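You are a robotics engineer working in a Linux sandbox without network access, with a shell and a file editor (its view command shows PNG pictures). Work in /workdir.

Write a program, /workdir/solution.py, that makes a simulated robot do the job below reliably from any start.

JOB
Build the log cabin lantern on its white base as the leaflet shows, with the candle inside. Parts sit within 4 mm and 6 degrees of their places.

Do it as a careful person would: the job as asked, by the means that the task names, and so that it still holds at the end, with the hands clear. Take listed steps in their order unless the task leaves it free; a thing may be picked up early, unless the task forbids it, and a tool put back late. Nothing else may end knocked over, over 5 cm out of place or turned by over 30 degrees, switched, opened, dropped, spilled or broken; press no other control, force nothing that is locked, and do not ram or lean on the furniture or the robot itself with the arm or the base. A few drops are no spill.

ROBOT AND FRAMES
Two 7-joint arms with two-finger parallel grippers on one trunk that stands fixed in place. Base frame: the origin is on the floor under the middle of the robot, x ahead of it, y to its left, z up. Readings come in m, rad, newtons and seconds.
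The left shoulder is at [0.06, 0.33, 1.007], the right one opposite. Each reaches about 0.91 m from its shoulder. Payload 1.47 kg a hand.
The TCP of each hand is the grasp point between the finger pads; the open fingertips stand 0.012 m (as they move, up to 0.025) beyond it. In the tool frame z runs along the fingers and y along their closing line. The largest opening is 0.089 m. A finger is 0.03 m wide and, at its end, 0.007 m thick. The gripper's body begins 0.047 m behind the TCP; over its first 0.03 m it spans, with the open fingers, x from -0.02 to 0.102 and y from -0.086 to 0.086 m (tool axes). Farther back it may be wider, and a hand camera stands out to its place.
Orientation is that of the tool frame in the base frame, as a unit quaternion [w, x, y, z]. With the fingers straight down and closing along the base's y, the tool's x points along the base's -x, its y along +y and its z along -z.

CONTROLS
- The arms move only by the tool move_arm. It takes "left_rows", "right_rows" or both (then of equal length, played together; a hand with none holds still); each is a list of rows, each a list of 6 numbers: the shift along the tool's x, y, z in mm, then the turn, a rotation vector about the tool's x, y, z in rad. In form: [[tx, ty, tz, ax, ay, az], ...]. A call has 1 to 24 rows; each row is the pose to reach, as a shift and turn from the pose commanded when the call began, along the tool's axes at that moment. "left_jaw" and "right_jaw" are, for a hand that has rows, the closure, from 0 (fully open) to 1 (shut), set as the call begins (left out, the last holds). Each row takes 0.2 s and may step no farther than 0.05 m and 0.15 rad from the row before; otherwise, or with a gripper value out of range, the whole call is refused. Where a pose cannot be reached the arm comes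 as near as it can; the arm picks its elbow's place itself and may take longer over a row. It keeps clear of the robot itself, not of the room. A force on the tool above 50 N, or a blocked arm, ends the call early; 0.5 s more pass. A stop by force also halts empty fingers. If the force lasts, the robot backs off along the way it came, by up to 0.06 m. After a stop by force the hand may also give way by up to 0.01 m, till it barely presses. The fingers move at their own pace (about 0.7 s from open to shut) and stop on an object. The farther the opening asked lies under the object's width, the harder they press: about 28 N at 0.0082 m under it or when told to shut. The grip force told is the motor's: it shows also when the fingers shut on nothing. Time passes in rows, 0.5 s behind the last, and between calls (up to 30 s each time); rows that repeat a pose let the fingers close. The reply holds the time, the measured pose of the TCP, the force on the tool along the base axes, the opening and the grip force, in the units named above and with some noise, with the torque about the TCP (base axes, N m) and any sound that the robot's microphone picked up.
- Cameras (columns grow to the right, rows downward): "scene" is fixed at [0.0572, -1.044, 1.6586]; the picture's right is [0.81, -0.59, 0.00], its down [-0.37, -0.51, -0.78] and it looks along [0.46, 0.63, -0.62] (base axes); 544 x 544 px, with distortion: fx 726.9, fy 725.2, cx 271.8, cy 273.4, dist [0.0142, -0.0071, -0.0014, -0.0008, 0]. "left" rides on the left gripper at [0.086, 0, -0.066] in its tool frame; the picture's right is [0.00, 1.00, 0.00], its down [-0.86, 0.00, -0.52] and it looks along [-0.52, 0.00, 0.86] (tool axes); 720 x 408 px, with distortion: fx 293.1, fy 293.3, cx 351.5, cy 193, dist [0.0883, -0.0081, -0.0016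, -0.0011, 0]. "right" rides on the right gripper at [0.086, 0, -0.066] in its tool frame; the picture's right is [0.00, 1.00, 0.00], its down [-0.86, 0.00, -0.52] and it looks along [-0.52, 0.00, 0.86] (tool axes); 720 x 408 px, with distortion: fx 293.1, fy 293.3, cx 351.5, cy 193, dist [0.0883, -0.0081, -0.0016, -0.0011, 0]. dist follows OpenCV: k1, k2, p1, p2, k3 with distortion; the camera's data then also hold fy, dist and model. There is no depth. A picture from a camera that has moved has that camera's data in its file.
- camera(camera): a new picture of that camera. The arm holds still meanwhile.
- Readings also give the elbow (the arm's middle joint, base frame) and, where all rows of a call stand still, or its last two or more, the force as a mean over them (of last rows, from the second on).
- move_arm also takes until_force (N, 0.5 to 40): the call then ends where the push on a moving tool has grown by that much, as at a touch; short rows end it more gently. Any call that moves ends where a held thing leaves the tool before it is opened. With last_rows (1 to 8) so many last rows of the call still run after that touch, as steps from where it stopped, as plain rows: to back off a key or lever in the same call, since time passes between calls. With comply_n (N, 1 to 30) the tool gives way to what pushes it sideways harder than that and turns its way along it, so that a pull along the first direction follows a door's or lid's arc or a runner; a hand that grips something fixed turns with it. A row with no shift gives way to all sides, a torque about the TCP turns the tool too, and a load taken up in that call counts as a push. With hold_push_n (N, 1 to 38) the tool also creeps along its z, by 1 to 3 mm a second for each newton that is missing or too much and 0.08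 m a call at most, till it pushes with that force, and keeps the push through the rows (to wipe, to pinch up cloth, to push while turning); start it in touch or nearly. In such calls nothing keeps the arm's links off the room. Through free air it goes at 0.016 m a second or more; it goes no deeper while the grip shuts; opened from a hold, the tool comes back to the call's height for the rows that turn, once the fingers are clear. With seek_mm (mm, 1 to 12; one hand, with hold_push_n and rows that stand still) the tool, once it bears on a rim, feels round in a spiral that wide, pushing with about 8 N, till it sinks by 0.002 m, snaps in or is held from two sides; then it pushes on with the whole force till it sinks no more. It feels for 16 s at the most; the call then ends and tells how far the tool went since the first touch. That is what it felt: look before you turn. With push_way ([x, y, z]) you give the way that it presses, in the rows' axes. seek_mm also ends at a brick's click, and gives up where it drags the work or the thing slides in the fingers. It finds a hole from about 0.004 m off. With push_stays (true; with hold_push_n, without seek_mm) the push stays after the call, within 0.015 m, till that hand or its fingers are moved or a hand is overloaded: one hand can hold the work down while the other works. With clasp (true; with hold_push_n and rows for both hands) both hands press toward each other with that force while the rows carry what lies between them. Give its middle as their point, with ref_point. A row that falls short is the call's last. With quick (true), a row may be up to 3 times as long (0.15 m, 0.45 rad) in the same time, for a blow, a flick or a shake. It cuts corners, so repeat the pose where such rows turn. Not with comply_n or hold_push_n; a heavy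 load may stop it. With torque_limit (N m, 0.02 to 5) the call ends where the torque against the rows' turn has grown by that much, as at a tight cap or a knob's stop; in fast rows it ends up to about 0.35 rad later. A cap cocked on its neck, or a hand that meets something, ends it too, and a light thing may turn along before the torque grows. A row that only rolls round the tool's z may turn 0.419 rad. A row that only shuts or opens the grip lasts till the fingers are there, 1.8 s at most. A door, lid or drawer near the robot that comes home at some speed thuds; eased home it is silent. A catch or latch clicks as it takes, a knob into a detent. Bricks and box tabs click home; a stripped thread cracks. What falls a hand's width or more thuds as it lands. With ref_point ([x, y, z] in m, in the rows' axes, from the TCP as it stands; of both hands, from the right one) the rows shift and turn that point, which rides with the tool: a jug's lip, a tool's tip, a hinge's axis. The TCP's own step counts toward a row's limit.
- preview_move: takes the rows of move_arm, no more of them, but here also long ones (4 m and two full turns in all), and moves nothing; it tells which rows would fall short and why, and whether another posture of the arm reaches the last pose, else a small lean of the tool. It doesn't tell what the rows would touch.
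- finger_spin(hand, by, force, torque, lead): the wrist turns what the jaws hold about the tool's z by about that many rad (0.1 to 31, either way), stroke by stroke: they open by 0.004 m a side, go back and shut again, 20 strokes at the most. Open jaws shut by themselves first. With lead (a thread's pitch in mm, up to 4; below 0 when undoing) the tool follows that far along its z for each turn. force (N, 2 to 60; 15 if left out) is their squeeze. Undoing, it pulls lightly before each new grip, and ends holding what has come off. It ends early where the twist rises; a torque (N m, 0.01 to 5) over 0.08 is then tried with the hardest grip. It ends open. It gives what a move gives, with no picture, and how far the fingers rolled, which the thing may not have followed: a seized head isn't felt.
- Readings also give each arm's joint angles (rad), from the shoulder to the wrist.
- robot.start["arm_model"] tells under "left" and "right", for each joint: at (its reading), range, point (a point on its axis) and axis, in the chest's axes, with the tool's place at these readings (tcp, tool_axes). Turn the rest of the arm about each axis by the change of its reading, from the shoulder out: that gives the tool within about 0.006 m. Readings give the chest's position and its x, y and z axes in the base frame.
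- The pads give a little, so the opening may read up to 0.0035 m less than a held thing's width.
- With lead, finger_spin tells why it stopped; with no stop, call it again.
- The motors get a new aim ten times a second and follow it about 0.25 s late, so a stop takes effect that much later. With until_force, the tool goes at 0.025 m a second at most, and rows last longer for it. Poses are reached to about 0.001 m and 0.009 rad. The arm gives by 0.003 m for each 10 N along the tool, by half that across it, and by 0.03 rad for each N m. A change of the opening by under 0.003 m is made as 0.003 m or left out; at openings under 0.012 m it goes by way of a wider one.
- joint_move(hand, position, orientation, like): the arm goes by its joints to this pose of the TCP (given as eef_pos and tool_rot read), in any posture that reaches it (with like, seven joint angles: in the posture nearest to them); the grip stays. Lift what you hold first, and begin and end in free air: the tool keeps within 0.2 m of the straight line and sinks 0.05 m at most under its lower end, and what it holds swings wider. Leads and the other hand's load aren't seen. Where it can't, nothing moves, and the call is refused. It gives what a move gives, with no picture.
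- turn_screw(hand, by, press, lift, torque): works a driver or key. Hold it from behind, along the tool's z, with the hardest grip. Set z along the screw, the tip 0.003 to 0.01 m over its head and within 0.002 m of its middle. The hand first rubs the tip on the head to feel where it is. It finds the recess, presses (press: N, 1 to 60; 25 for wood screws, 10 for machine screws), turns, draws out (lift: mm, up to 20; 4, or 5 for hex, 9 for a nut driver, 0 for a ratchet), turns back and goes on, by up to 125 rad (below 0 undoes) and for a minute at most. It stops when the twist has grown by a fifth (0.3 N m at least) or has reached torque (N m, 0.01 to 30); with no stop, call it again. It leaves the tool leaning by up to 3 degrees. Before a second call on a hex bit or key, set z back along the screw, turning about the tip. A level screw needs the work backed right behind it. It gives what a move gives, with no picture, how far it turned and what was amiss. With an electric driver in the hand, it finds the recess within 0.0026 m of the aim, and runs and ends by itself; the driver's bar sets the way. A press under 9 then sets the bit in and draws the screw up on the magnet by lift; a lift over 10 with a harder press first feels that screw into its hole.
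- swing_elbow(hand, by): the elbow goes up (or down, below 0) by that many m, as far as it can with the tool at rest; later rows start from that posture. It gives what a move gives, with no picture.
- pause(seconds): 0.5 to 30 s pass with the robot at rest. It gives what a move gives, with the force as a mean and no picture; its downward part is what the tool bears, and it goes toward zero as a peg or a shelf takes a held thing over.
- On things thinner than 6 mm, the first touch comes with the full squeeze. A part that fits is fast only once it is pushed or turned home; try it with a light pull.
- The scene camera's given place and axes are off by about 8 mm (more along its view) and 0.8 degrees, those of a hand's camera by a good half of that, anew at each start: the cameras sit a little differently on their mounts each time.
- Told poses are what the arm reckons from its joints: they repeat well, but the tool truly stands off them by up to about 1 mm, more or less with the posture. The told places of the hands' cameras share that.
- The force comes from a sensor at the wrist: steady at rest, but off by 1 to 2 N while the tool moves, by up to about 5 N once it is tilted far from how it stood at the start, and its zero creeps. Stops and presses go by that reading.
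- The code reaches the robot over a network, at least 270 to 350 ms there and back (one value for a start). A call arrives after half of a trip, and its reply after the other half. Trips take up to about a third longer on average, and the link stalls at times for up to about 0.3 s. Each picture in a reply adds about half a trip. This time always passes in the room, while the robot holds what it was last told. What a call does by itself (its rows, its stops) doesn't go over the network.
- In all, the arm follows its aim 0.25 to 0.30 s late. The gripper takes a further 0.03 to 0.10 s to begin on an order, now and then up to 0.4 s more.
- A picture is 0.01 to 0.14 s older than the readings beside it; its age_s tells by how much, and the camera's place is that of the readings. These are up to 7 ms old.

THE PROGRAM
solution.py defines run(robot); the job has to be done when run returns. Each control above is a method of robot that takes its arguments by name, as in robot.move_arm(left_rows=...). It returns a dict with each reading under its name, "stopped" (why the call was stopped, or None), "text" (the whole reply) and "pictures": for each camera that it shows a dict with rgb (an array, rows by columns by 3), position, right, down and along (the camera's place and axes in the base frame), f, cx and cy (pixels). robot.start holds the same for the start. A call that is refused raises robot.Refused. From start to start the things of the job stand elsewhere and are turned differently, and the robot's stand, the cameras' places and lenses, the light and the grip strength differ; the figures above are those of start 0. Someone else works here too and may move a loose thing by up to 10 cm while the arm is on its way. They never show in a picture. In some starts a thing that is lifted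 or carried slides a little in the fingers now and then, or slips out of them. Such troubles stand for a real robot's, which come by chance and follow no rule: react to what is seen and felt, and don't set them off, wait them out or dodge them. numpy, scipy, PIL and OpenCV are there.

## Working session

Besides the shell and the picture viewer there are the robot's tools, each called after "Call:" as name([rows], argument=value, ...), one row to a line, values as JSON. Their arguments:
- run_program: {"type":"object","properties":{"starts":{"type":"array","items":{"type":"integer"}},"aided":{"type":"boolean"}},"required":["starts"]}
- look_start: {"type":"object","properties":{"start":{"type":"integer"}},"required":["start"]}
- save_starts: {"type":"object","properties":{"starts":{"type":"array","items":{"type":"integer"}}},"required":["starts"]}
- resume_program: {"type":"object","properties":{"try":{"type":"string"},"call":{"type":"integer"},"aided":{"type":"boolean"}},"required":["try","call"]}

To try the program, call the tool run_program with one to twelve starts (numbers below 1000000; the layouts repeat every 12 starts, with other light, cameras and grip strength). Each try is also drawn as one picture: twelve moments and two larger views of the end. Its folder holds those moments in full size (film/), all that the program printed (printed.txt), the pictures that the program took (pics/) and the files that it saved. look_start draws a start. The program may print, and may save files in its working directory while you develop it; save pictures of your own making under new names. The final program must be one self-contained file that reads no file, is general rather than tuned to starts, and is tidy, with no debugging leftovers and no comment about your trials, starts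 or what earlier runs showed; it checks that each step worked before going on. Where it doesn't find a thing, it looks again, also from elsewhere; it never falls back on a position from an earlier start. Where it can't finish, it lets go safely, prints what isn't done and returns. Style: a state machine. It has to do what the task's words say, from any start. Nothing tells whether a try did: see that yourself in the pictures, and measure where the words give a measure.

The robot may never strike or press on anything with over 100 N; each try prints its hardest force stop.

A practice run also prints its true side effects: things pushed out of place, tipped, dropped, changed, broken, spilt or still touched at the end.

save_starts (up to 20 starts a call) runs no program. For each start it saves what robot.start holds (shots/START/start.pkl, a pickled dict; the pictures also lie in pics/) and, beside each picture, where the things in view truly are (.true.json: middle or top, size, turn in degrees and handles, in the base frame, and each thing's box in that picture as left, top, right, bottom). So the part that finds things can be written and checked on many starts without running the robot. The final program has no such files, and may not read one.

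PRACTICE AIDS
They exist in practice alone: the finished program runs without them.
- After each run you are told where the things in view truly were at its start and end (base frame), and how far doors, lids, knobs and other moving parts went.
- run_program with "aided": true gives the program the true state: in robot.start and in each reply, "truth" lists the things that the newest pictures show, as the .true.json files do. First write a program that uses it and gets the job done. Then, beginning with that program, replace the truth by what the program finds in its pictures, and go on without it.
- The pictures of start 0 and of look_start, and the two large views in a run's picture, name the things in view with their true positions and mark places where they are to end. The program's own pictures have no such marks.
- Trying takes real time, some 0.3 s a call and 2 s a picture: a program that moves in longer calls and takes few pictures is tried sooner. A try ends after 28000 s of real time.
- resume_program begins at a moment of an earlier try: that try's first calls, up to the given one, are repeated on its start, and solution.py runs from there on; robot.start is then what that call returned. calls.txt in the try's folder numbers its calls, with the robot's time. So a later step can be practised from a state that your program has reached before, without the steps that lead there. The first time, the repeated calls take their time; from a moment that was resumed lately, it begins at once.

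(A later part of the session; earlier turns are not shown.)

```bash
cd /workdir && sed -n 1,400p solution.py
```

```text
"""Builds the log cabin lantern on its white base, in the leaflet's order.

The kit's parts are modelled as convex solids and found by fitting their edges and colours to the
hand cameras' pictures. `Job` is the state machine; for each part it goes through

    choose -> approach -> grasp -> carry -> line_up -> lower -> centre -> release

and it inspects the cabin after each of the leaflet's steps. A part that has been moved, has slipped
or sits badly is sought again and placed anew.
"""

import itertools
from collections import Counter
from dataclasses import dataclass
from functools import cached_property, lru_cache

import cv2
import numpy as np
from scipy import ndimage
from scipy.spatial import ConvexHull
from scipy.spatial.transform import Rotation

# --------------------------------------------------------------------------------------
# Poses (4 x 4 matrices; all lengths in this program are in mm)
# --------------------------------------------------------------------------------------

EX, EY, EZ = np.eye(3)


def unit(v):
    return v / np.maximum(np.linalg.norm(v, axis=-1, keepdims=True), 1e-12)


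def pose(position=(0, 0, 0), rotation=None):
    result = np.eye(4)
    result[:3, 3] = position
    if rotation is not None:
        result[:3, :3] = rotation
    return result


def turn(axis, degrees):
    return pose(rotation=cv2.Rodrigues(np.radians(degrees) * np.asarray(axis, float))[0])


def inverse(t):
    return pose(-t[:3, :3].T @ t[:3, 3], t[:3, :3].T)


def apply(t, points):
    return points @ t[:3, :3].T + t[:3, 3]


def to_twist(t):
    """A pose as its shift (mm) and its rotation vector (rad)."""
    return np.r_[t[:3, 3], Rotation.from_matrix(t[:3, :3]).as_rotvec()]


def from_twist(twist):
    return pose(twist[:3], cv2.Rodrigues(np.array(twist[3:], float))[0])


def from_twists(twists):
    result = np.tile(np.eye(4), (len(twists), 1, 1))
    result[:, :3, :3], result[:, :3, 3] = Rotation.from_rotvec(twists[:, 3:]).as_matrix(), twists[:, :3]
    return result


def spread(shift, degrees):
    """Sizes of a twist's six parts, from mm and degrees (one number or three of each)."""
    return np.r_[np.broadcast_to(shift, 3), np.radians(np.broadcast_to(degrees, 3))]


def between(a, b, share):
    return a @ from_twist(share * to_twist(inverse(a) @ b))


def apart(a, b):
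    """Distance (mm) and angle (degrees) between two poses."""
    cosine = (np.sum(a[:3, :3] * b[:3, :3]) - 1) / 2
    return np.linalg.norm(a[:3, 3] - b[:3, 3]), np.degrees(np.arccos(np.clip(cosine, -1, 1)))


def shifted(t, by):
    return pose(by) @ t


def heading(t):
    return np.degrees(np.arctan2(t[1, 0], t[0, 0]))


# --------------------------------------------------------------------------------------
# Shapes: unions of convex solids, with the edges that a camera can see on them
# --------------------------------------------------------------------------------------

MAT, WHITE, PALE, DARK, RED, GREEN, CREAM, GREY, BLACK = range(9)


class Solid:
    """The convex hull of some points, in one colour."""

    def __init__(self, points, colour):
        points = np.asarray(points, float)
        hull = ConvexHull(points)
        _, first, face = np.unique(np.round(hull.equations, 4) + 0.0, axis=0,
                                   return_index=True, return_inverse=True)
        face = face.ravel()
        self.colour = colour
        self.corners = points[hull.vertices]
        self.normals, self.offsets = hull.equations[first, :3], hull.equations[first, 3]
        self.middle = (self.corners.min(0) + self.corners.max(0)) / 2
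        self.radius = np.linalg.norm(self.corners - self.middle, axis=1).max()
        self._points, self._hull, self._face = points, hull, face

    def edges(self):
        """Each edge's two ends and the normals of the two faces that meet there."""
        hull, face = self._hull, self._face
        return [(*self._points[np.delete(hull.simplices[i], k)], *self.normals[face[[i, j]]])
                for i, beside in enumerate(hull.neighbors) for k, j in enumerate(beside)
                if j > i and face[i] != face[j]]

    def scatter(self, area, chance):
        """Points all over the surface, one for each such area, beside their normals."""
        a, b, c = self._points[self._hull.simplices].transpose(1, 0, 2)
        sizes = np.linalg.norm(np.cross(b - a, c - a), axis=1) / 2
        i = np.searchsorted(np.cumsum(sizes), np.arange(area / 2, sizes.sum(), area))
        u, v = np.sort(chance.random((2, len(i), 1)), axis=0)
        return np.c_[u * a[i] + (v - u) * b[i] + (1 - v) * c[i], self.normals[self._face[i]]]

    def distance(self, points):
        """Signed distance of points from the solid (a little short beside its edges)."""
        return (points @ self.normals.T + self.offsets).max(-1)

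    def entry(self, eye, rays, skin=0.0):
        """Where each ray from the eye enters the solid, in ray lengths (inf where it misses)."""
        rate = rays @ self.normals.T
        rate[np.abs(rate) < 1e-9] = 1e-9
        cut = -(self.normals @ eye + self.offsets - skin) / rate
        near = np.where(rate < 0, cut, -np.inf).max(1)
        far = np.where(rate > 0, cut, np.inf).min(1)
        return np.where((near < far) & (far > 0), near, np.inf)


class Shape:
    """Solids, and marks (closed lines on a face, each with that face's normal).
    Of a rounded shape only the contour shows.

    Its edge points and skin points are shuffled, so the first few of them are a fair sample.
    """

    SPACING = 2.0
    SHARP = np.cos(np.radians(35))

    def __init__(self, solids, marks=(), rounded=False):
        self.solids = solids
        self.corners = np.vstack([s.corners for s in solids])
        self.middle = (self.corners.min(0) + self.corners.max(0)) / 2
        self.radius = np.linalg.norm(self.corners - self.middle, axis=1).max()
        rows = [self._true_edges(solid) for solid in solids]
        for line, normal in marks:
            samples = self._sample([(a, b, normal, normal) for a, b in zip(line, np.roll(line, 1, 0))])
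            rows.append(np.c_[samples, np.ones(len(samples)), np.full(len(samples), BLACK)])
        chance = np.random.default_rng(0)
        rows = chance.permutation(np.vstack(rows))
        self.points, self.tangents, self.left, self.right = np.split(rows[:, :12], 4, axis=1)
        self.sharp, self.edge_colours = (rows[:, 12] > 0) & (not rounded), rows[:, 13].astype(int)
        rows = []
        for solid in solids:
            skin = solid.scatter(max(3, self.radius / 10), chance)
            bare = self.distance(skin[:, :3] + 0.3 * skin[:, 3:]) > 0.1
            rows.append(np.c_[skin, np.full(len(skin), solid.colour)][bare])
        rows = chance.permutation(np.vstack(rows))
        self.skin, self.facing, self.colours = rows[:, :3], rows[:, 3:6], rows[:, 6].astype(int)
        self.colour = np.bincount(self.colours).argmax()
        self.cloud = np.vstack([self.corners, self.points[self.sharp][::2], self.skin[::2]])

    def _sample(self, edges):
        rows = []
        for a, b, left, right in edges:
            count = max(1, round(np.linalg.norm(b - a) / self.SPACING))
            points = a + np.outer((np.arange(count) + 0.5) / count, b - a)
            rows.append(np.c_[points, np.tile(np.r_[unit(b - a), left, right], (count, 1))])
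        return np.vstack(rows)

    def _true_edges(self, solid):
        """The solid's edges, less those that a neighbour buries or continues flush."""
        rows = self._sample(solid.edges())
        points, left, right = rows[:, :3], rows[:, 6:9], rows[:, 9:12]
        sharp = np.sum(left * right, 1) < self.SHARP
        others = [s for s in self.solids if s is not solid]
        kin = [s for s in others if s.colour == solid.colour]

        def filled(way, among):
            probes = points + 0.25 * unit(way)
            return np.any([s.distance(probes) < 0 for s in among] + [np.zeros(len(points), bool)], axis=0)

        outside = filled(left + right, others)
        flush = (filled(left - 0.4 * right, kin) | filled(right - 0.4 * left, kin)) & ~outside
        buried = filled(left - right, others) & filled(right - left, others) & outside
        keep = np.where(sharp, ~flush & ~buried, ~outside)
        return np.c_[rows, sharp, np.full(len(rows), solid.colour)][keep]

    def distance(self, points):
        return np.min([s.distance(points) for s in self.solids], axis=0)


def box(x, y, z):
    return np.array(list(itertools.product(x, y, z)), float)


def rounded_box(x, y, z, radius):
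    angles = np.radians([0, 30, 60, 90])
    ball = radius * np.array([(np.cos(a) * np.cos(b), np.sin(a) * np.cos(b), np.sin(b))
                              for a in angles for b in angles[:3]] + [(0, 0, 1)])
    signs = box(*[(-1, 1)] * 3)
    return np.vstack([corner + sign * (ball - radius) for corner, sign in zip(box(x, y, z), signs)])


def circle(radius, z, at=(0, 0), sides=32):
    a = np.arange(sides) * 2 * np.pi / sides
    return np.c_[at[0] + radius * np.cos(a), at[1] + radius * np.sin(a), np.full(sides, z)]


def turned(profile, at=(0, 0), sides=32):
    """Points of a round body from its (radius, z) profile."""
    return np.vstack([circle(radius, z, at, sides) for radius, z in profile])


def prism(profile, half):
    """Points of a slab with this (x, z) profile."""
    return np.array([(x, y, z) for x, z in profile for y in (-half, half)], float)


# --------------------------------------------------------------------------------------
# The kit. A part's frame lies at the middle of its underside, x along its length, z up
# --------------------------------------------------------------------------------------

COURSE = 10.8
LOG_RADIUS = 11.4
CABIN = pose((-25, 0, 16))


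def log_solids(length, notches, colour, place, low=-COURSE, high=COURSE):
    cuts = [-length / 2, *(n + side * 12.15 for n in (-notches, notches) for side in (-1, 1)), length / 2]
    solids = []
    for i, ends in enumerate(zip(cuts, cuts[1:])):
        bottom, top = (max(low, -COURSE / 2), COURSE / 2) if i % 2 else (low, high)
        angles = np.linspace(*np.arcsin(np.array([bottom, top]) / LOG_RADIUS), int((top - bottom) / 1.6) + 2)
        points = [(x, side * LOG_RADIUS * np.cos(a), LOG_RADIUS * np.sin(a))
                  for x in ends for side in (-1, 1) for a in angles]
        solids.append(Solid(apply(place, np.array(points)), colour))
    return solids


def peg(at, z):
    return Solid(turned([(4, z), (4, z + 12), (2.5, z + 14)], at, 16), PALE)


def base_shape():
    solids = [Solid(rounded_box((-145, 145), (-84.8, 84.8), (0, 16), 3), WHITE),
              Solid(apply(CABIN, turned([(23.1, 0), (23.1, 4.8)])), WHITE)]
    for side in (-1, 1):
        solids += log_solids(150, 50, DARK, CABIN @ pose((70 * side, 0, 0)) @ turn(EZ, 90), 0, 10.5)
        solids.append(peg((115, 48 * side), 16))
    return Shape(solids, [(apply(CABIN, circle(20.6, 4.8)), EZ)])


def gable_shape():
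    profiles = [[(-37.75, 0), (37.75, 0), (-37.75, 5.4), (37.75, 5.4)],
                [(-9.6, 5.4), (9.6, 5.4), (-9.6, 54.6), (9.6, 54.6)]]
    for half in ([(62.25, 0), (86, 0), (62.25, 5.4), (86, 5.4)],
                 [(9.6, 5.4), (80, 5.4), (80, 20.5), (9.6, 66.3)],
                 [(80, 5.4), (86, 5.4), (86, 24.8), (83.3, 26.4), (80, 20.5)]):
        profiles += [half, [(-x, z) for x, z in half]]
    window = np.array([(-13.1, 0, 17.3), (13.1, 0, 17.3), (13.1, 0, 43.5), (-13.1, 0, 43.5)])
    return Shape([Solid(prism(profile, 11.1), RED) for profile in profiles],
                 [(window + 11.1 * side * EY, side * EY) for side in (-1, 1)])


def ridge_shape():
    blocks = [box((-97.8, 97.8), (-9, 9), (3.2, 25.3))]
    blocks += [box(x, (-9, 9), (0, 3.2)) for x in ((-97.8, -82.5), (-57.5, 57.5), (82.5, 97.8))]
    return Shape([Solid(block, DARK) for block in blocks] + [peg((0, 0), 25.3)])


def board_shape():
    cleat = prism([(46, 0), (56.5, 0), (57.5, 7.1), (46, 7.1)], 22)
    return Shape([Solid(box((-99.9, 99.9), (-40.2, 40.2), (7.1, 12.7)), GREEN),
                  Solid(rounded_box((-69.8, 69.8), (-7, 7), (10.7, 23), 1.5), WHITE),
                  Solid(cleat, PALE), Solid(cleat * [-1, 1, 1], PALE)])


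def tree_shape():
    tiers = ([(21, 16), (21, 25), (14, 32)], [(14, 32), (17, 36), (17, 45), (11, 53)],
             [(11, 53), (13, 56), (13, 63), (1.2, 82)])
    trunk = Solid(turned([(13, 0), (13, 16)]), DARK)
    return Shape([trunk] + [Solid(turned(tier), GREEN) for tier in tiers], rounded=True)


def leaflet_shape():
    sheet = apply(turn(EY, 30), box((0, 3), (-210, 210), (0, 297)))
    return Shape([Solid(sheet, CREAM), Solid(box((5, 150), (-210, 210), (0, 3)), CREAM)])


@lru_cache(maxsize=None)
def shape_of(kind):
    axis = pose((0, 0, COURSE))
    return {
        "base": base_shape, "gable": gable_shape, "ridge": ridge_shape, "board": board_shape,
        "tree": tree_shape, "leaflet": leaflet_shape,
        "dark log": lambda: Shape(log_solids(189.8, 70, DARK, axis)),
        "pale log": lambda: Shape(log_solids(189.8, 70, PALE, axis)),
        "short log": lambda: Shape(log_solids(149.8, 50, PALE, axis)),
        "candle": lambda: Shape([Solid(turned([(19, 0), (19, 18)]), CREAM),
                                 Solid(turned([(2, 18), (4.5, 24), (1, 36)], sides=12), PALE)]),
        "chimney": lambda: Shape([Solid(turned([(12, 0), (12, 30)]), GREY),
                                  Solid(turned([(14.3, 30), (14.3, 36)]), GREY),
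                                  Solid(turned([(7, 35), (7, 36.3)]), BLACK)]),
    }[kind]()


@lru_cache(maxsize=None)
def rests_of(kind):
    """The ways in which a part can lie on a level top, as poses over that top."""
    shape = shape_of(kind)
    hull, centre = Solid(shape.corners, MAT), shape.skin.mean(0)
    heights = -(hull.normals @ centre + hull.offsets)
    steady = hull.distance(centre + heights[:, None] * hull.normals) < 0.05
    return np.array([pose(height * EZ, Rotation.align_vectors([-EZ], [normal])[0].as_matrix()) @ pose(-centre)
                     for normal, height in zip(hull.normals[steady], heights[steady])])


class Guess:
    """A pose that pictures can improve, kept relative to whatever carries it.

    With `nominal`, each fit draws it toward that value instead of toward its last one.
    """

    def __init__(self, local=np.eye(4), carrier=None, nominal=None):
        self.local, self.carrier, self.nominal = local, carrier, nominal

    @property
    def pose(self):
        return self.local if self.carrier is None else self.carrier.pose @ self.local

    @property
    def lineage(self):
        return [self] + (self.carrier.lineage if self.carrier else [])

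    def put(self, place):
        self.local = place if self.carrier is None else inverse(self.carrier.pose) @ place

    def ride(self, carrier):
        place, self.carrier, self.nominal = self.pose, carrier, None
        self.put(place)

    def anchor(self):
        self.nominal = self.local


class Thing(Guess):
    def __init__(self, kind, place, shape=None):
        super().__init__(place)
        self.kind, self.shape = kind, shape or shape_of(kind)

    @property
    def middle(self):
        return apply(self.pose, self.shape.middle)


# --------------------------------------------------------------------------------------
# The leaflet's steps, and the ways to hold each part
# --------------------------------------------------------------------------------------


@dataclass(eq=False)
class Seat:
    """A part's place on the base. `on` are the seats that bear it, `part` is what sits there."""

    kind: str
    local: np.ndarray
    on: list
    part: Thing = None


def leaflet_steps():
    def walls(kind, course, on):
        across = turn(EZ, 90) @ pose(70 * EY) if course % 2 else pose(50 * EY)
        return [Seat(kind, CABIN @ turn(EZ, yaw) @ pose(course * COURSE * EZ) @ across, on) for yaw in (0, 180)]

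    steps, below = [[Seat("candle", CABIN, [])]], []
    for number, name in enumerate(["dark log", "short log", "pale log", "short log", "pale log", "gable"]):
        below = walls(name, number, below)
        steps.append(below)
    ridge = [Seat("ridge", CABIN @ pose(105.4 * EZ), below)]
    slope = pose((0, -80, 74.5)) @ turn(EX, 33.05) @ pose((0, 41.6, -7.1))
    boards = [Seat("board", CABIN @ turn(EZ, yaw) @ slope, below) for yaw in (0, 180)]
    trees = [Seat("tree", CABIN @ pose((140, y, 0)), []) for y in (-48, 48)]
    return steps + [ridge, boards, trees + [Seat("chimney", CABIN @ pose(130.7 * EZ), ridge)]]
```

```bash
cd /workdir && grep -n "^class \|    def \|^def " solution.py | sed -n 1,300p | awk -F: '$1>1500' 
```

```text
1513:class Access:
1527:class Transfer:
1539:def cheapest(plans):
1543:class Planner:
1549:    def __init__(self, arms, part, others, mat, failed, shun=None):
1554:    def rough_costs(arm, places, holds):
1566:    def access(self, arm, place, hold, width, near=None, aloft=False):
1598:    def best(self, start, goals, extras, holds, vet=lambda transfer, index: 0.0, aloft=(False, False), arms=None):
1641:    def direct(self, start, seat):
1645:    def free_places(self, rest, near):
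1665:    def upright_places(self):
1668:    def aside(self):
1672:    def nearer(self):
1679:    def slid(self, x):
1691:    def taken_over(self, taker, place, hand):
1696:    def handed(self):
1700:            def vet(first, _):
1713:    def staged(self, seat, spare_seats):
1732:        def further(index):
1751:class Stuck(Exception):
1755:def sits(part, place, slack=1.0):
1764:def lies_flat(part):
1768:def footprint(thing, x, y):
1772:class Job:
1773:    def __init__(self, robot):
1783:    def run(self):
1797:    def seated(self):
1801:    def things(self):
1804:    def besides(self, part):
1807:    def other(self, arm):
1810:    def place_of(self, seat):
1824:    def on_mat(self, points):
1830:    def bears(self, seat):
1833:    def unsafe_to_build(self):
1837:    def seat_part(self, seat, part):
1843:    def unseat(self, part):
1851:    def lose(self, part):
1859:    def travel(self, arm, joints):
1870:    def park(self, arm):
1878:    def look_from(self, arm, views):
1891:    def look_all_over(self, arm, shift=0):
1898:    def look_round(self, point):
1909:    def look_at_cabin(self, arm):
1915:    def sharpen(self, pictures, reaches=(5, 3, 2, 1.5), doubtful=()):
1927:    def check_base(self, pictures):
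1946:    def check_neighbours(self, pictures):
1958:    def check_lengths(self, pictures):
1964:    def check_cabin(self, pictures):
1977:    def take_in(self, pictures, reaches=(5, 3, 2, 1.5), doubtful=()):
1989:    def trace(self, pictures, part, sizes, pivot=None, gain=0.04):
2007:    def observe(self, arms, part):
2020:    def observe_held(self):
2035:    def post_watchers(self, place):
2053:    def survey(self):
2083:    def gather(self, pictures, lying, allowed, hints=()):
2095:    def search(self):
2112:    def gather_all(self, pictures):
2114:        def near(points):
2124:    def choose(self):
2157:    def strays(self):
2164:    def planner(self, part, shun=None):
2167:    def plan_seating(self, parts, empty):
2175:    def plan_clearing(self, parts, strays):
2190:    def reach(self, plan):
2202:    def close_on(self, plan):
2223:    def open_and_back_off(self):
2228:    def approach(self):
2246:    def slide(self):
2258:    def grasp(self):
2265:    def holding(self):
2268:    def holding_firmly(self):
2272:    def carry(self):
2284:    def hand_over(self):
2302:    def dropped(self):
2306:    def goal(self):
2312:    def line_up(self):
2331:    def descend(self, tool):
2338:    def rub(self, tool, way, size):
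2345:    def lower(self):
2366:    def seen_seated(self):
2371:    def centre(self):
2379:    def put_back(self):
2396:    def release(self):
2415:    def inspect(self):
2423:    def finish(self):
2427:    def let_go(self):
2442:def run(robot):
```

```bash
cd /workdir && ls runs/043_start205/pics | head -8; ls runs/043_start205/pics | wc -l; f=$(ls runs/043_start205/pics/*.json | sed -n 10p); cat $f; ls runs/043_start205/film; for s in 200 201 202 203 204 205 206 207 208 209 210 211; do echo -n "$s: "; awk '{print $4}' runs/043_start$s/calls.txt | sort | uniq -c | tr '\n' ' '; tail -1 runs/043_start$s/calls.txt; done
```

```text
000_left.json
000_left.png
000_right.json
000_right.png
000_scene.json
000_scene.png
006_left.json
006_left.png
282
{"position": [0.6606, -0.4601, 1.0598], "right": [0.003, -0.9996, -0.0266], "down": [-0.963, 0.0042, -0.2696], "along": [0.2696, 0.0264, -0.9626], "f": 293.1, "cx": 351.5, "cy": 193.0, "fy": 293.3, "dist": [0.0883, -0.0081, -0.0016, -0.0011, 0], "model": "radial", "age_s": 0.033}00_0s.png
01_42s.png
02_108s.png
03_142s.png
04_205s.png
05_284s.png
06_398s.png
07_552s.png
08_758s.png
09_889s.png
10_1039s.png
11_1176s.png
200:     118 camera     185 joint_move     185 move_arm 488 1042.8 s joint_move
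201:     136 camera     206 joint_move     191 move_arm 533 1169.5 s joint_move
202:     122 camera     176 joint_move     179 move_arm 477 1021.8 s joint_move
203:     119 camera     182 joint_move     176 move_arm 477 1021.0 s joint_move
204:     132 camera     205 joint_move     227 move_arm 564 1232.3 s joint_move
205:     138 camera     204 joint_move     198 move_arm 540 1176.3 s joint_move
206:     124 camera     199 joint_move     178 move_arm 501 1053.9 s joint_move
207:     120 camera     178 joint_move     183 move_arm 481 1068.2 s joint_move
208:     119 camera     182 joint_move     176 move_arm 477 1005.9 s joint_move
209:     119 camera     182 joint_move     178 move_arm 479 1046.6 s joint_move
210:     119 camera     184 joint_move     180 move_arm 483 1044.2 s joint_move
211:     145 camera     232 joint_move     201 move_arm 578 1242.3 s joint_move
```

View /workdir/runs/043_start205/film.png

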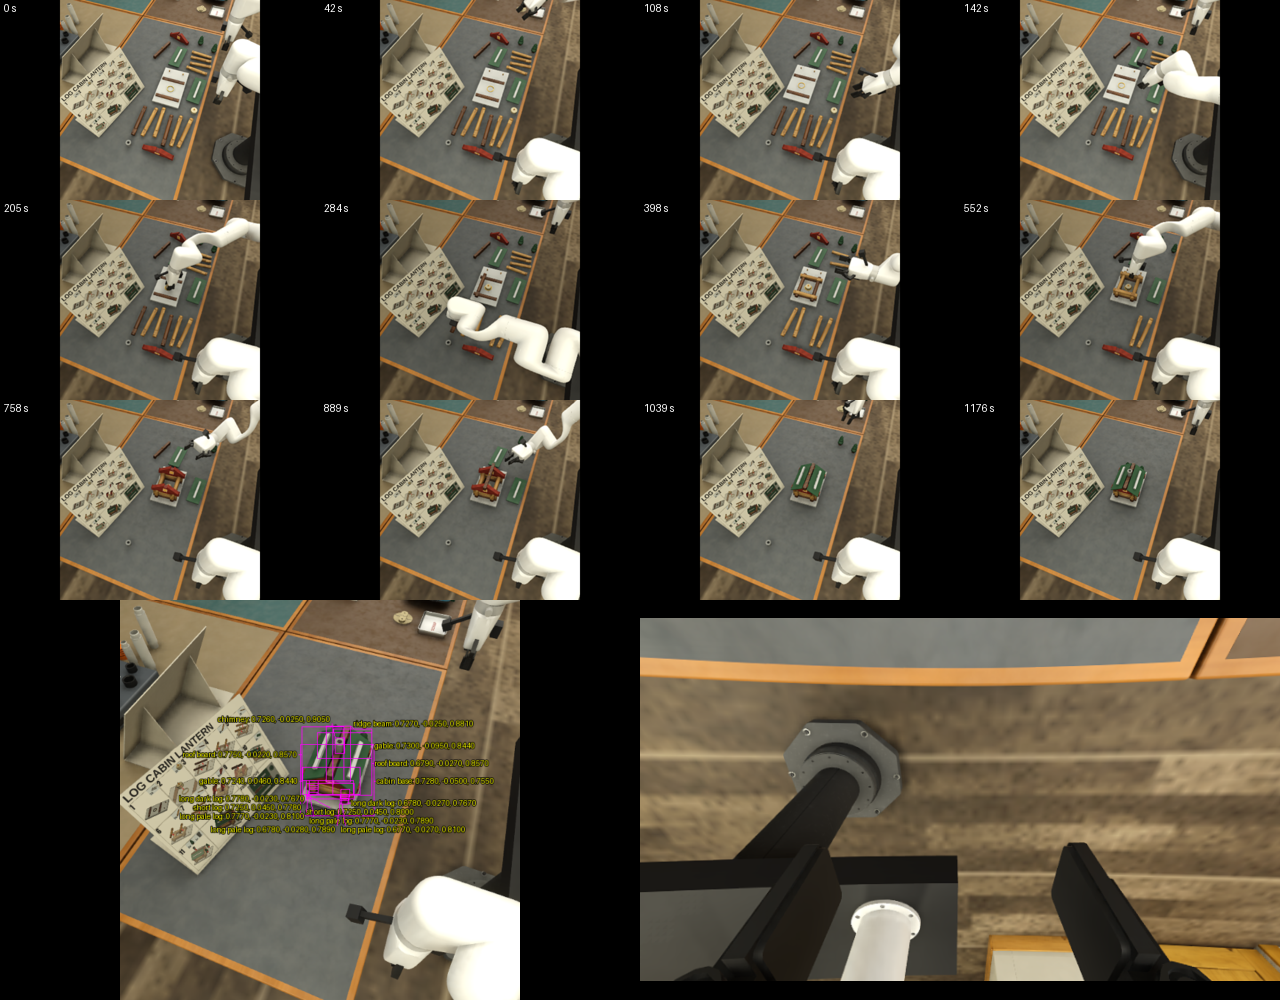

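```bash
cd /workdir && sed -n 2050,2443p solution.py
```

```text
    # States -----------------------------------------------------------------------------

    def survey(self):
        """Finds the cameras' true places, the mat, the base, the leaflet and the parts."""
        for shift in (0, 50, -50):
            pictures = []
            for arm in self.arms:
                new = self.look_all_over(arm, shift)
                if new and not shift:
                    find_mount(new[len(new) // 2])
                pictures += new
            self.mat = find_mat(pictures)
            self.base = None if self.mat is None else find_base(pictures, self.mat)
            if self.base:
                break
        else:
            raise Stuck("the base was not found")
        mounts = {arm.mount: spread((0.1, 0.1, 0.5), 0.5) for arm in self.arms}
        fit(pictures, [self.base], {**mounts, self.base: spread((8, 8, 0.3), (0.05, 0.05, 3))}, (6, 5, 4, 3, 2))
        self.leaflet = find_leaflet(pictures, self.mat, [self.base])
        self.lost = [Thing(seat.kind, self.base.pose) for seat in self.seats]
        for _ in range(4):
            self.gather(pictures, "upright", self.on_mat)
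            free = {arm.mount: spread((0.3, 0.3, 0.5), 0.5) for arm in self.arms}
            free.update({picture.tool: spread(0.7, 0.08) for picture in pictures})
            free.update({thing: FLAT for thing in self.besides(self.leaflet)})
            fit(pictures, self.besides(self.leaflet), free, (4, 3, 2, 1.5), self.things)
            self.check_lengths(pictures)
            if not self.lost:
                break
        return self.choose

    def gather(self, pictures, lying, allowed, hints=()):
        """Finds lost parts in the pictures."""
        kinds = [part.kind for part in self.lost]
        for found in Search(pictures, self.things).collect(kinds, self.mat, allowed, lying, hints):
            kin = [part for part in self.lost if part.kind == found.kind]
            self.lost.remove(min(kin, key=lambda part: np.linalg.norm(part.middle - found.middle)))
            found.put(nearest_twin(found.kind, found.pose, np.eye(4)))
            for part in list(self.loose):
                if Room([part]).gap(found.pose, found.shape.solids, 0, False) < -5:
                    self.lose(part)
            self.loose.append(found)

    def search(self):
        """Looks for the lost parts: round where they last were, then all over the table."""
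        tours = [lambda: self.look_round(self.lost[0].middle)]
        tours += [lambda shift=shift: [p for arm in self.arms for p in self.look_all_over(arm, shift)]
                  for shift in (40, -40)]
        for tour in tours + tours[:1]:
            pictures = tour()
            if pictures:
                self.take_in(pictures)
                self.gather_all(pictures)
                self.check_neighbours(pictures)
                self.check_cabin(pictures)
                self.gather_all(pictures)
            if not self.lost:
                return self.choose
        raise Stuck("not found: " + ", ".join(part.kind for part in self.lost))

    def gather_all(self, pictures):
        """Seeks the lost parts in all the ways that they can lie, most closely where they last were."""
        def near(points):
            spans = [np.linalg.norm((points - part.middle)[..., :2], axis=-1) for part in self.lost]
            return self.on_mat(points) & (np.min(spans, axis=0) < 140)

        for lying, allowed, hints in (("upright", self.on_mat, ()), ("piled", near, self.lost),
                                      ("fallen", self.on_mat, ()), ("piled", near, ()),
                                      ("piled", self.on_mat, ()), ("piled", near, self.lost)):
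            if self.lost:
                self.gather(pictures, lying, allowed, hints)

    def choose(self):
        """Picks the next seat in the leaflet's order, a part for it and a way to get it there."""
        if self.lost:
            return self.search
        step = next((step for step in self.steps if not all(seat.part for seat in step)), [])
        empty = [seat for seat in step if not seat.part]
        earlier = [seat.part for seat in self.seats if seat.part and seat not in step]
        if self.jolted or any(part not in self.inspected for part in earlier):
            return self.inspect
        if not empty:
            return self.finish
        if self.base.pose[0, 3] > BASE_LIMIT and self.tries[self.base] < 4:
            self.tries[self.base] += 1
            self.plan, self.final = self.planner(self.base).slid(BASE_LIMIT - 20), False
            return self.approach if self.plan else self.choose
        self.seat = max(empty, key=lambda seat: round(self.place_of(seat)[0, 3] / 30))
        self.tries[self.seat] += 1
        if self.tries[self.seat] > 16:
            raise Stuck(f"the {self.seat.kind} does not get to its seat")
        for seat, part in itertools.product([self.seat] if self.seat.kind == "board" else empty, self.loose):
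            if part.kind == seat.kind and sits(part, self.place_of(seat)):
                self.seat_part(seat, part)
                return self.choose
        strays = self.strays()
        parts = strays[-1:] or [part for part in self.loose if part.kind == self.seat.kind]
        self.plan, self.final = None, False
        if parts[0].kind == self.seat.kind and len(strays) < 2:
            self.plan_seating(parts, empty)
        self.plan = self.plan or self.plan_clearing(parts, strays)
        if self.plan is None:
            raise Stuck(f"no way was found to move a {parts[0].kind}")
        return self.approach

    def strays(self):
        """The loose parts that lie on the base, the cabin or one another, the highest last."""
        outline = footprint(self.base, (-145, 145), (-85, 85))
        found = [part for part in self.loose
                 if within(apply(part.pose, part.shape.cloud), outline, 5).any() or not at_rest(part, [])]
        return sorted(found, key=lambda part: part.middle[2])

    def planner(self, part, shun=None):
        return Planner(self.arms, part, self.besides(part), self.mat, self.failed, shun)

    def plan_seating(self, parts, empty):
        """Plans to take one of the parts to the seat: at once, or else by way of another place."""
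        place, planners = self.place_of(self.seat), [self.planner(part) for part in parts]
        spare = [self.place_of(seat) for seat in empty if seat is not self.seat and seat.kind == "board"]
        direct = cheapest(planner.direct(planner.part.pose, place) for planner in planners)
        self.final = direct is not None
        self.plan = direct or cheapest(planner.staged(place, spare) for planner in planners)

    def plan_clearing(self, parts, strays):
        """A transfer that makes one of the parts easier to take, or else takes away what is in their way."""
        movable = self.loose + [seat.part for seat in self.seats if strays and seat.part and not self.bears(seat)]
        gaps = {other: min(Room([other]).gap(part.pose, part.shape.solids, 110, False) for part in parts)
                for other in movable if other not in parts and not self.tries[other]}
        awkward = [part for part in parts if (part in strays or not lies_flat(part)) and self.tries[part] < 3]
        for part in awkward + sorted((other for other in gaps if gaps[other] < 100), key=gaps.get):
            planner = self.planner(part, None if part in parts else parts[0].middle)
            plan = planner.aside() or planner.handed() or planner.nearer()
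            if plan:
                self.tries[part] += 1
                self.unseat(part)
                return plan
        return None

    def reach(self, plan):
        """Brings the hand near the part, opened a little wider than that. Gives whether it got there."""
        arm, opening = plan.arm, min(plan.width + PLAY, WIDEST)
        if arm.opening > opening + 3:
            arm.set_opening(opening)
        if not self.travel(arm, plan.pick.empty_joints):
            self.failed.append(plan)
            return False
        if arm.opening < opening - 3:
            arm.set_opening(opening)
        return True

    def close_on(self, plan):
        """Takes the part. Gives whether, by the opening, that is between the fingers; if not, backs off."""
        arm, part, tool = plan.arm, plan.part, plan.part.pose @ plan.hold
        above = tool @ inverse(plan.pick.tool) @ plan.pick.empty
        stopped = arm.follow([above] + line_of(above, tool, 3.5), plan.width + PLAY, until_force=8)
        if not stopped and apart(arm.tool.pose, tool)[0] > 2:
            arm.go(tool, 1.5, until_force=8)
        if apart(arm.tool.pose, tool)[0] < 3:
            arm.set_opening(0)
            if abs(arm.opening + 0.4 - plan.width) < 2.5:
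                miss = to_twist(inverse(arm.tool.pose) @ tool) * [1, 0, 1, 0, 1, 0]
                arm.grip.local = pose((0, 0, fingertip(plan.width) - 8))
                part.put(arm.tool.pose @ from_twist(miss) @ inverse(plan.hold))
                part.ride(arm.grip)
                self.held = part
                return True
            arm.set_opening(plan.width + PLAY)
        arm.go(above, 10)
        self.failed.append(plan)
        return False

    def open_and_back_off(self):
        plan, arm, self.held = self.plan, self.plan.arm, None
        arm.set_opening(plan.width + PLAY)
        arm.go(shifted(arm.tool.pose, (plan.drop.empty - plan.drop.tool)[:3, 3]), 8)

    def approach(self):
        """Brings the hand near the part, and sees whether that still lies where it was."""
        plan, arm, part = self.plan, self.plan.arm, self.plan.part
        self.park(self.other(arm))
        if not self.reach(plan):
            self.park(arm)
            return self.choose
        planned = plan.pick.tool @ inverse(plan.hold)
        self.post_watchers(planned)
        support = self.observe(self.watchers, part)
        distance, angle = apart(planned, part.pose)
        moved = distance > 4 or angle > 5
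        if part in self.loose and (support.absent or (moved and support.edges < 0.45)):
            self.lose(part)
        if self.lost or moved or self.unsafe_to_build():
            return self.choose
        return self.slide if part is self.base else self.grasp

    def slide(self):
        """Draws the base, which stands too far away, nearer by the candle's ring, and sees where it has got to."""
        plan, arm, was = self.plan, self.plan.arm, self.base.pose
        if self.close_on(plan):
            start = arm.tool.pose
            arm.go(shifted(start, (plan.goal - was)[:3, 3]), 5, until_force=20)
            self.base.ride(None)
            self.base.put(shifted(was, (arm.tool.pose - start)[:3, 3] * [1, 1, 0]))
            self.open_and_back_off()
        self.inspected = []
        return self.inspect

    def grasp(self):
        self.park(self.other(self.plan.arm))
        if self.close_on(self.plan):
            return self.carry
        self.lose(self.plan.part)
        return self.search

    def holding(self):
        return self.plan.arm.opening > 2.5

    def holding_firmly(self):
        """Whether the fingers are still on the width of the part by which they took it."""
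        return self.holding() and abs(self.plan.arm.opening - self.plan.width) < 5

    def carry(self):
        """Lifts the part and takes it over its goal. One that has begun to slip out is not carried on."""
        plan, arm = self.plan, self.plan.arm
        arm.go(shifted(arm.tool.pose, plan.pick.loaded[:3, 3] - plan.pick.tool[:3, 3]), 8)
        arrived = self.holding_firmly() and self.travel(arm, plan.drop.loaded_joints)
        if not self.holding():
            return self.dropped
        if not arrived:
            return self.put_back
        self.post_watchers(plan.goal)
        return self.hand_over if plan.drop.aloft else self.line_up

    def hand_over(self):
        """The other hand takes the part out of the first one, by a hold with which it can be set upright."""
        first, part, giver, taker = self.plan, self.held, self.plan.arm, self.other(self.plan.arm)
        self.observe_held()
        for _ in range(4):
            second = first.planner.taken_over(taker, part.pose, giver.body()) if self.holding() else None
            if second and self.reach(second):
                planned = part.pose
                seen = not self.observe([taker], part).absent
                if seen and max(apart(planned, part.pose)) < 5 and self.close_on(second):
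                    giver.set_opening(first.width + PLAY)
                    giver.go(giver.tool.pose @ inverse(first.drop.tool) @ first.drop.empty, 8)
                    self.plan = second
                    self.park(giver)
                    return self.carry
            giver.set_opening(0)
        return self.put_back if self.holding() else self.dropped

    def dropped(self):
        self.lose(self.held)
        return self.search

    def goal(self):
        """The tool's pose at which the held part, as it lies in the fingers, is at its goal."""
        place = self.place_of(self.seat) if self.final else self.plan.goal
        in_hand = inverse(self.plan.arm.tool.pose) @ self.held.pose
        return nearest_twin(self.held.kind, place, self.held.pose) @ inverse(in_hand)

    def line_up(self):
        """Sees how the part lies in the fingers, and brings it right over its goal.
        One that has slid too far is put back."""
        arm = self.plan.arm
        for _ in range(5):
            if not self.holding_firmly() or self.observe_held().absent or self.unsafe_to_build():
                break
            over = shifted(self.goal(), HOVER * EZ)
            distance, angle = apart(arm.tool.pose, over)
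            if np.linalg.norm((over - arm.tool.pose)[:2, 3]) > 35 or angle > 30:
                break
            if distance < 1.8 and angle < 0.8:
                return self.lower
            above = shifted(over, max(arm.tool.pose[2, 3] - over[2, 3], 0) * EZ)
            arm.follow(line_of(arm.tool.pose, above, 8) + line_of(above, over, 4), until_force=8)
            if not self.holding():
                return self.dropped
        return self.put_back

    def descend(self, tool):
        """Lowers the held part toward the tool's pose till it bears. Gives how far above it that is."""
        arm = self.plan.arm
        top = shifted(tool, max(arm.tool.pose[2, 3] - tool[2, 3], 0) * EZ)
        arm.follow([top] + line_of(top, shifted(tool, (-3.5 if self.final else -8) * EZ), 1.5), until_force=5)
        return arm.tool.pose[2, 3] - tool[2, 3]

    def rub(self, tool, way, size):
        """Slides the held part to and fro under a light push, so that it drops in where it had caught."""
        arm = self.plan.arm
        pressed = shifted(tool, (arm.tool.pose[2, 3] - tool[2, 3] - 1.3) * EZ)
        arm.follow([shifted(pressed, size * np.sin(angle) * way) for angle in np.linspace(0, 2 * np.pi, 13)])
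        return self.descend(tool)

    def lower(self):
        """Lowers the part till it bears, and works it in where it has caught on a rim."""
        arm, part, tool = self.plan.arm, self.held, self.goal()
        height = self.descend(tool)
        along, across = part.pose[:3, :2].T
        doubtful, too_high = (3.2, 7) if part.kind == "chimney" else (1.6, 3.5)
        for way, size in ((across, 1.8), (along, 2.0), (across, 2.8), (along, 2.8)):
            if self.holding() and self.final and height > (doubtful if size <= 2 else too_high):
                height = self.rub(tool, way, size)
        caught = height > too_high
        if self.final and part.kind == "ridge" and not caught and not self.seen_seated():
            self.rub(tool, along, 2.6)
            caught = not self.seen_seated()
        if not self.holding():
            return self.dropped
        if caught:
            arm.go(shifted(tool, LIFT * EZ), 6)
            self.tries[self.seat] += 1
            return self.line_up if self.tries[self.seat] % 4 else self.put_back
        return self.centre if self.final and part.kind not in ("board", "candle", "tree") else self.release

    def seen_seated(self):
        """Whether the held part shows in its seat; one that turns in the fingers can seem so by its height alone."""
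        self.observe_held()
        return sits(self.held, self.place_of(self.seat), 0.85)

    def centre(self):
        """The joints of the cabin have play: draws the seated part, and the stack with it, to the middle of that."""
        arm, part = self.plan.arm, self.held
        off = (apply(self.base.pose @ self.seat.local, part.shape.middle) - part.middle) * [1, 1, 0]
        if np.linalg.norm(off) > 1.1:
            arm.go(shifted(arm.tool.pose, off), 0.7, until_force=8)
        return self.release

    def put_back(self):
        """Sets the held part down: where it came from, or on the mat if it came from the other hand."""
        plan, arm = self.plan, self.plan.arm
        self.failed.append(plan)
        self.inspected = [part for part in self.inspected if all(part is not seat.part for seat in self.seat.on)]
        self.park(self.other(arm))
        if not plan.pick.aloft:
            plan.goal, plan.drop, self.final = plan.pick.tool @ inverse(plan.hold), plan.pick, False
        if not self.travel(arm, plan.drop.loaded_joints):
            if not self.holding():
                return self.dropped
            raise Stuck(f"the {self.held.kind} cannot be set down")
        self.post_watchers(plan.goal)
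        self.observe_held()
        arm.go(shifted(self.goal(), -3 * EZ), 2, until_force=5)
        return self.release

    def release(self):
        """Lets go, backs off, and sees whether the part lies as it should."""
        plan, part = self.plan, self.held
        place = nearest_twin(part.kind, self.place_of(self.seat) if self.final else plan.goal, part.pose)
        aside = apply(inverse(place), part.middle) - part.shape.middle
        part.ride(None)
        part.put(place @ pose(aside * [1, 1, 0]))
        self.open_and_back_off()
        if self.final:
            self.seat_part(self.seat, part)
        support = self.observe(self.watchers, part)
        part.nominal = part.local if self.final else None
        if part not in self.lost and (plan in self.failed or support.absent or not sits(part, place, 1.5)):
            self.lose(part)
        for other in list(self.loose):
            if other is not part and not at_rest(other, self.besides(other)):
                self.lose(other)
        return self.choose

    def inspect(self):
        """Looks at the cabin from two sides, and sees whether its parts sit right."""
        pictures = self.look_at_cabin(self.plan.arm if self.plan else self.arms[0]) or self.look_round(self.base.middle)
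        self.take_in(pictures, (7, 5, 4, 3, 2, 1.5), [part for part in self.seated if part not in self.inspected])
        self.check_cabin(pictures)
        self.inspected, self.jolted = self.seated, False
        return self.choose

    def finish(self):
        for arm in self.arms:
            self.park(arm)

    def let_go(self):
        """Sets down what is held, and takes the hands away."""
        try:
            if self.held:
                arm = self.plan.arm
                arm.go(shifted(arm.tool.pose, (TABLE - self.held.middle[2]) * EZ), 3, until_force=5)
                arm.set_opening(self.plan.width + PLAY)
                self.held.ride(None)
                self.held = None
                arm.go(shifted(arm.tool.pose, LIFT * EZ), 8)
            self.finish()
        except (Stuck, self.robot.Refused) as trouble:
            print("The hands could not be parked:", trouble)


def run(robot):
    Job(robot).run()
```

```bash
cd /workdir && cat > w/sheet.py <<'EOF'
import sys, glob, os, json
import numpy as np, cv2
run, lo, hi, out = sys.argv[1], int(sys.argv[2]), int(sys.argv[3]), sys.argv[4]
cols = int(sys.argv[5]) if len(sys.argv) > 5 else 7
W = 1960 // cols; H = int(W * 408 / 720)
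ims = []
for f in sorted(glob.glob(f"runs/{run}/pics/*.png")):
    n = int(os.path.basename(f).split('_')[0])
    if not lo <= n <= hi or 'scene' in f: continue
    im = cv2.resize(cv2.imread(f), (W, H), interpolation=cv2.INTER_AREA)
    t = os.path.basename(f)[:-4].replace('_left', 'L').replace('_right', 'R')
    cv2.putText(im, t, (3, 16), 0, 0.55, (0, 0, 0), 3); cv2.putText(im, t, (3, 16), 0, 0.55, (0, 255, 255), 1)
    ims.append(im)
while len(ims) % cols: ims.append(np.zeros_like(ims[0]))
cv2.imwrite(out, np.vstack([np.hstack(ims[i:i + cols]) for i in range(0, len(ims), cols)]))
print(len(ims))
EOF
python w/sheet.py 043_start205 1 270 w/sh.png 7
```

```text
63
```

View /workdir/w/sh.png

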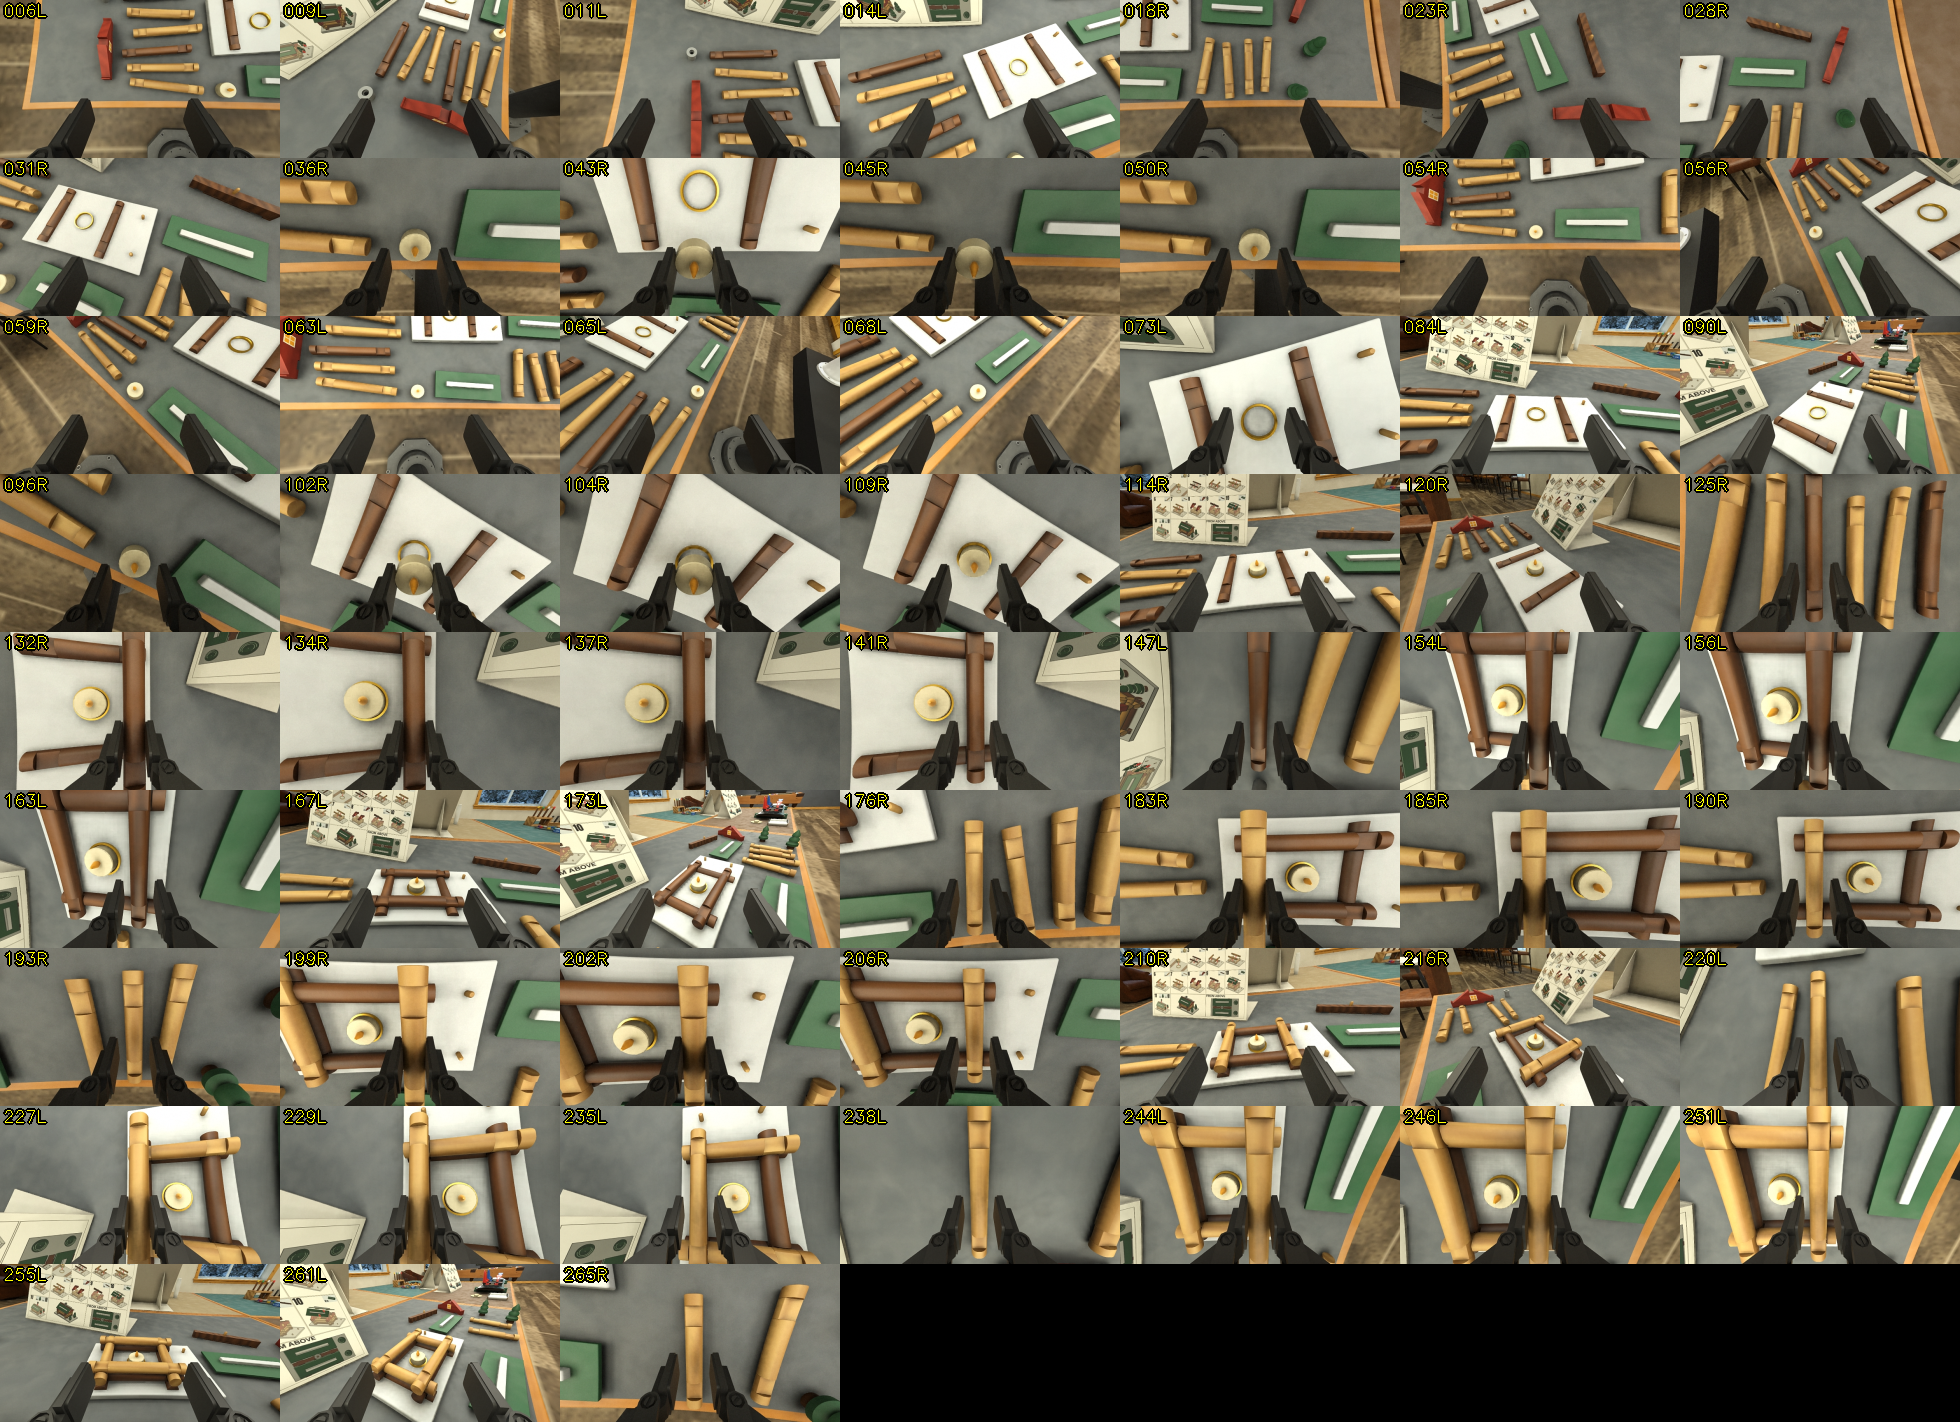

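```bash
cd /workdir && python w/sheet.py 043_start205 270 700 w/sh205b.png 9; python w/sheet.py 043_start201 30 700 w/sh201.png 10; python w/sheet.py 043_start204 30 700 w/sh204.png 10; python w/sheet.py 043_start206 30 700 w/sh206.png 10; python w/sheet.py 043_start211 30 700 w/sh211.png 10
```

```text
81
130
130
120
140
```

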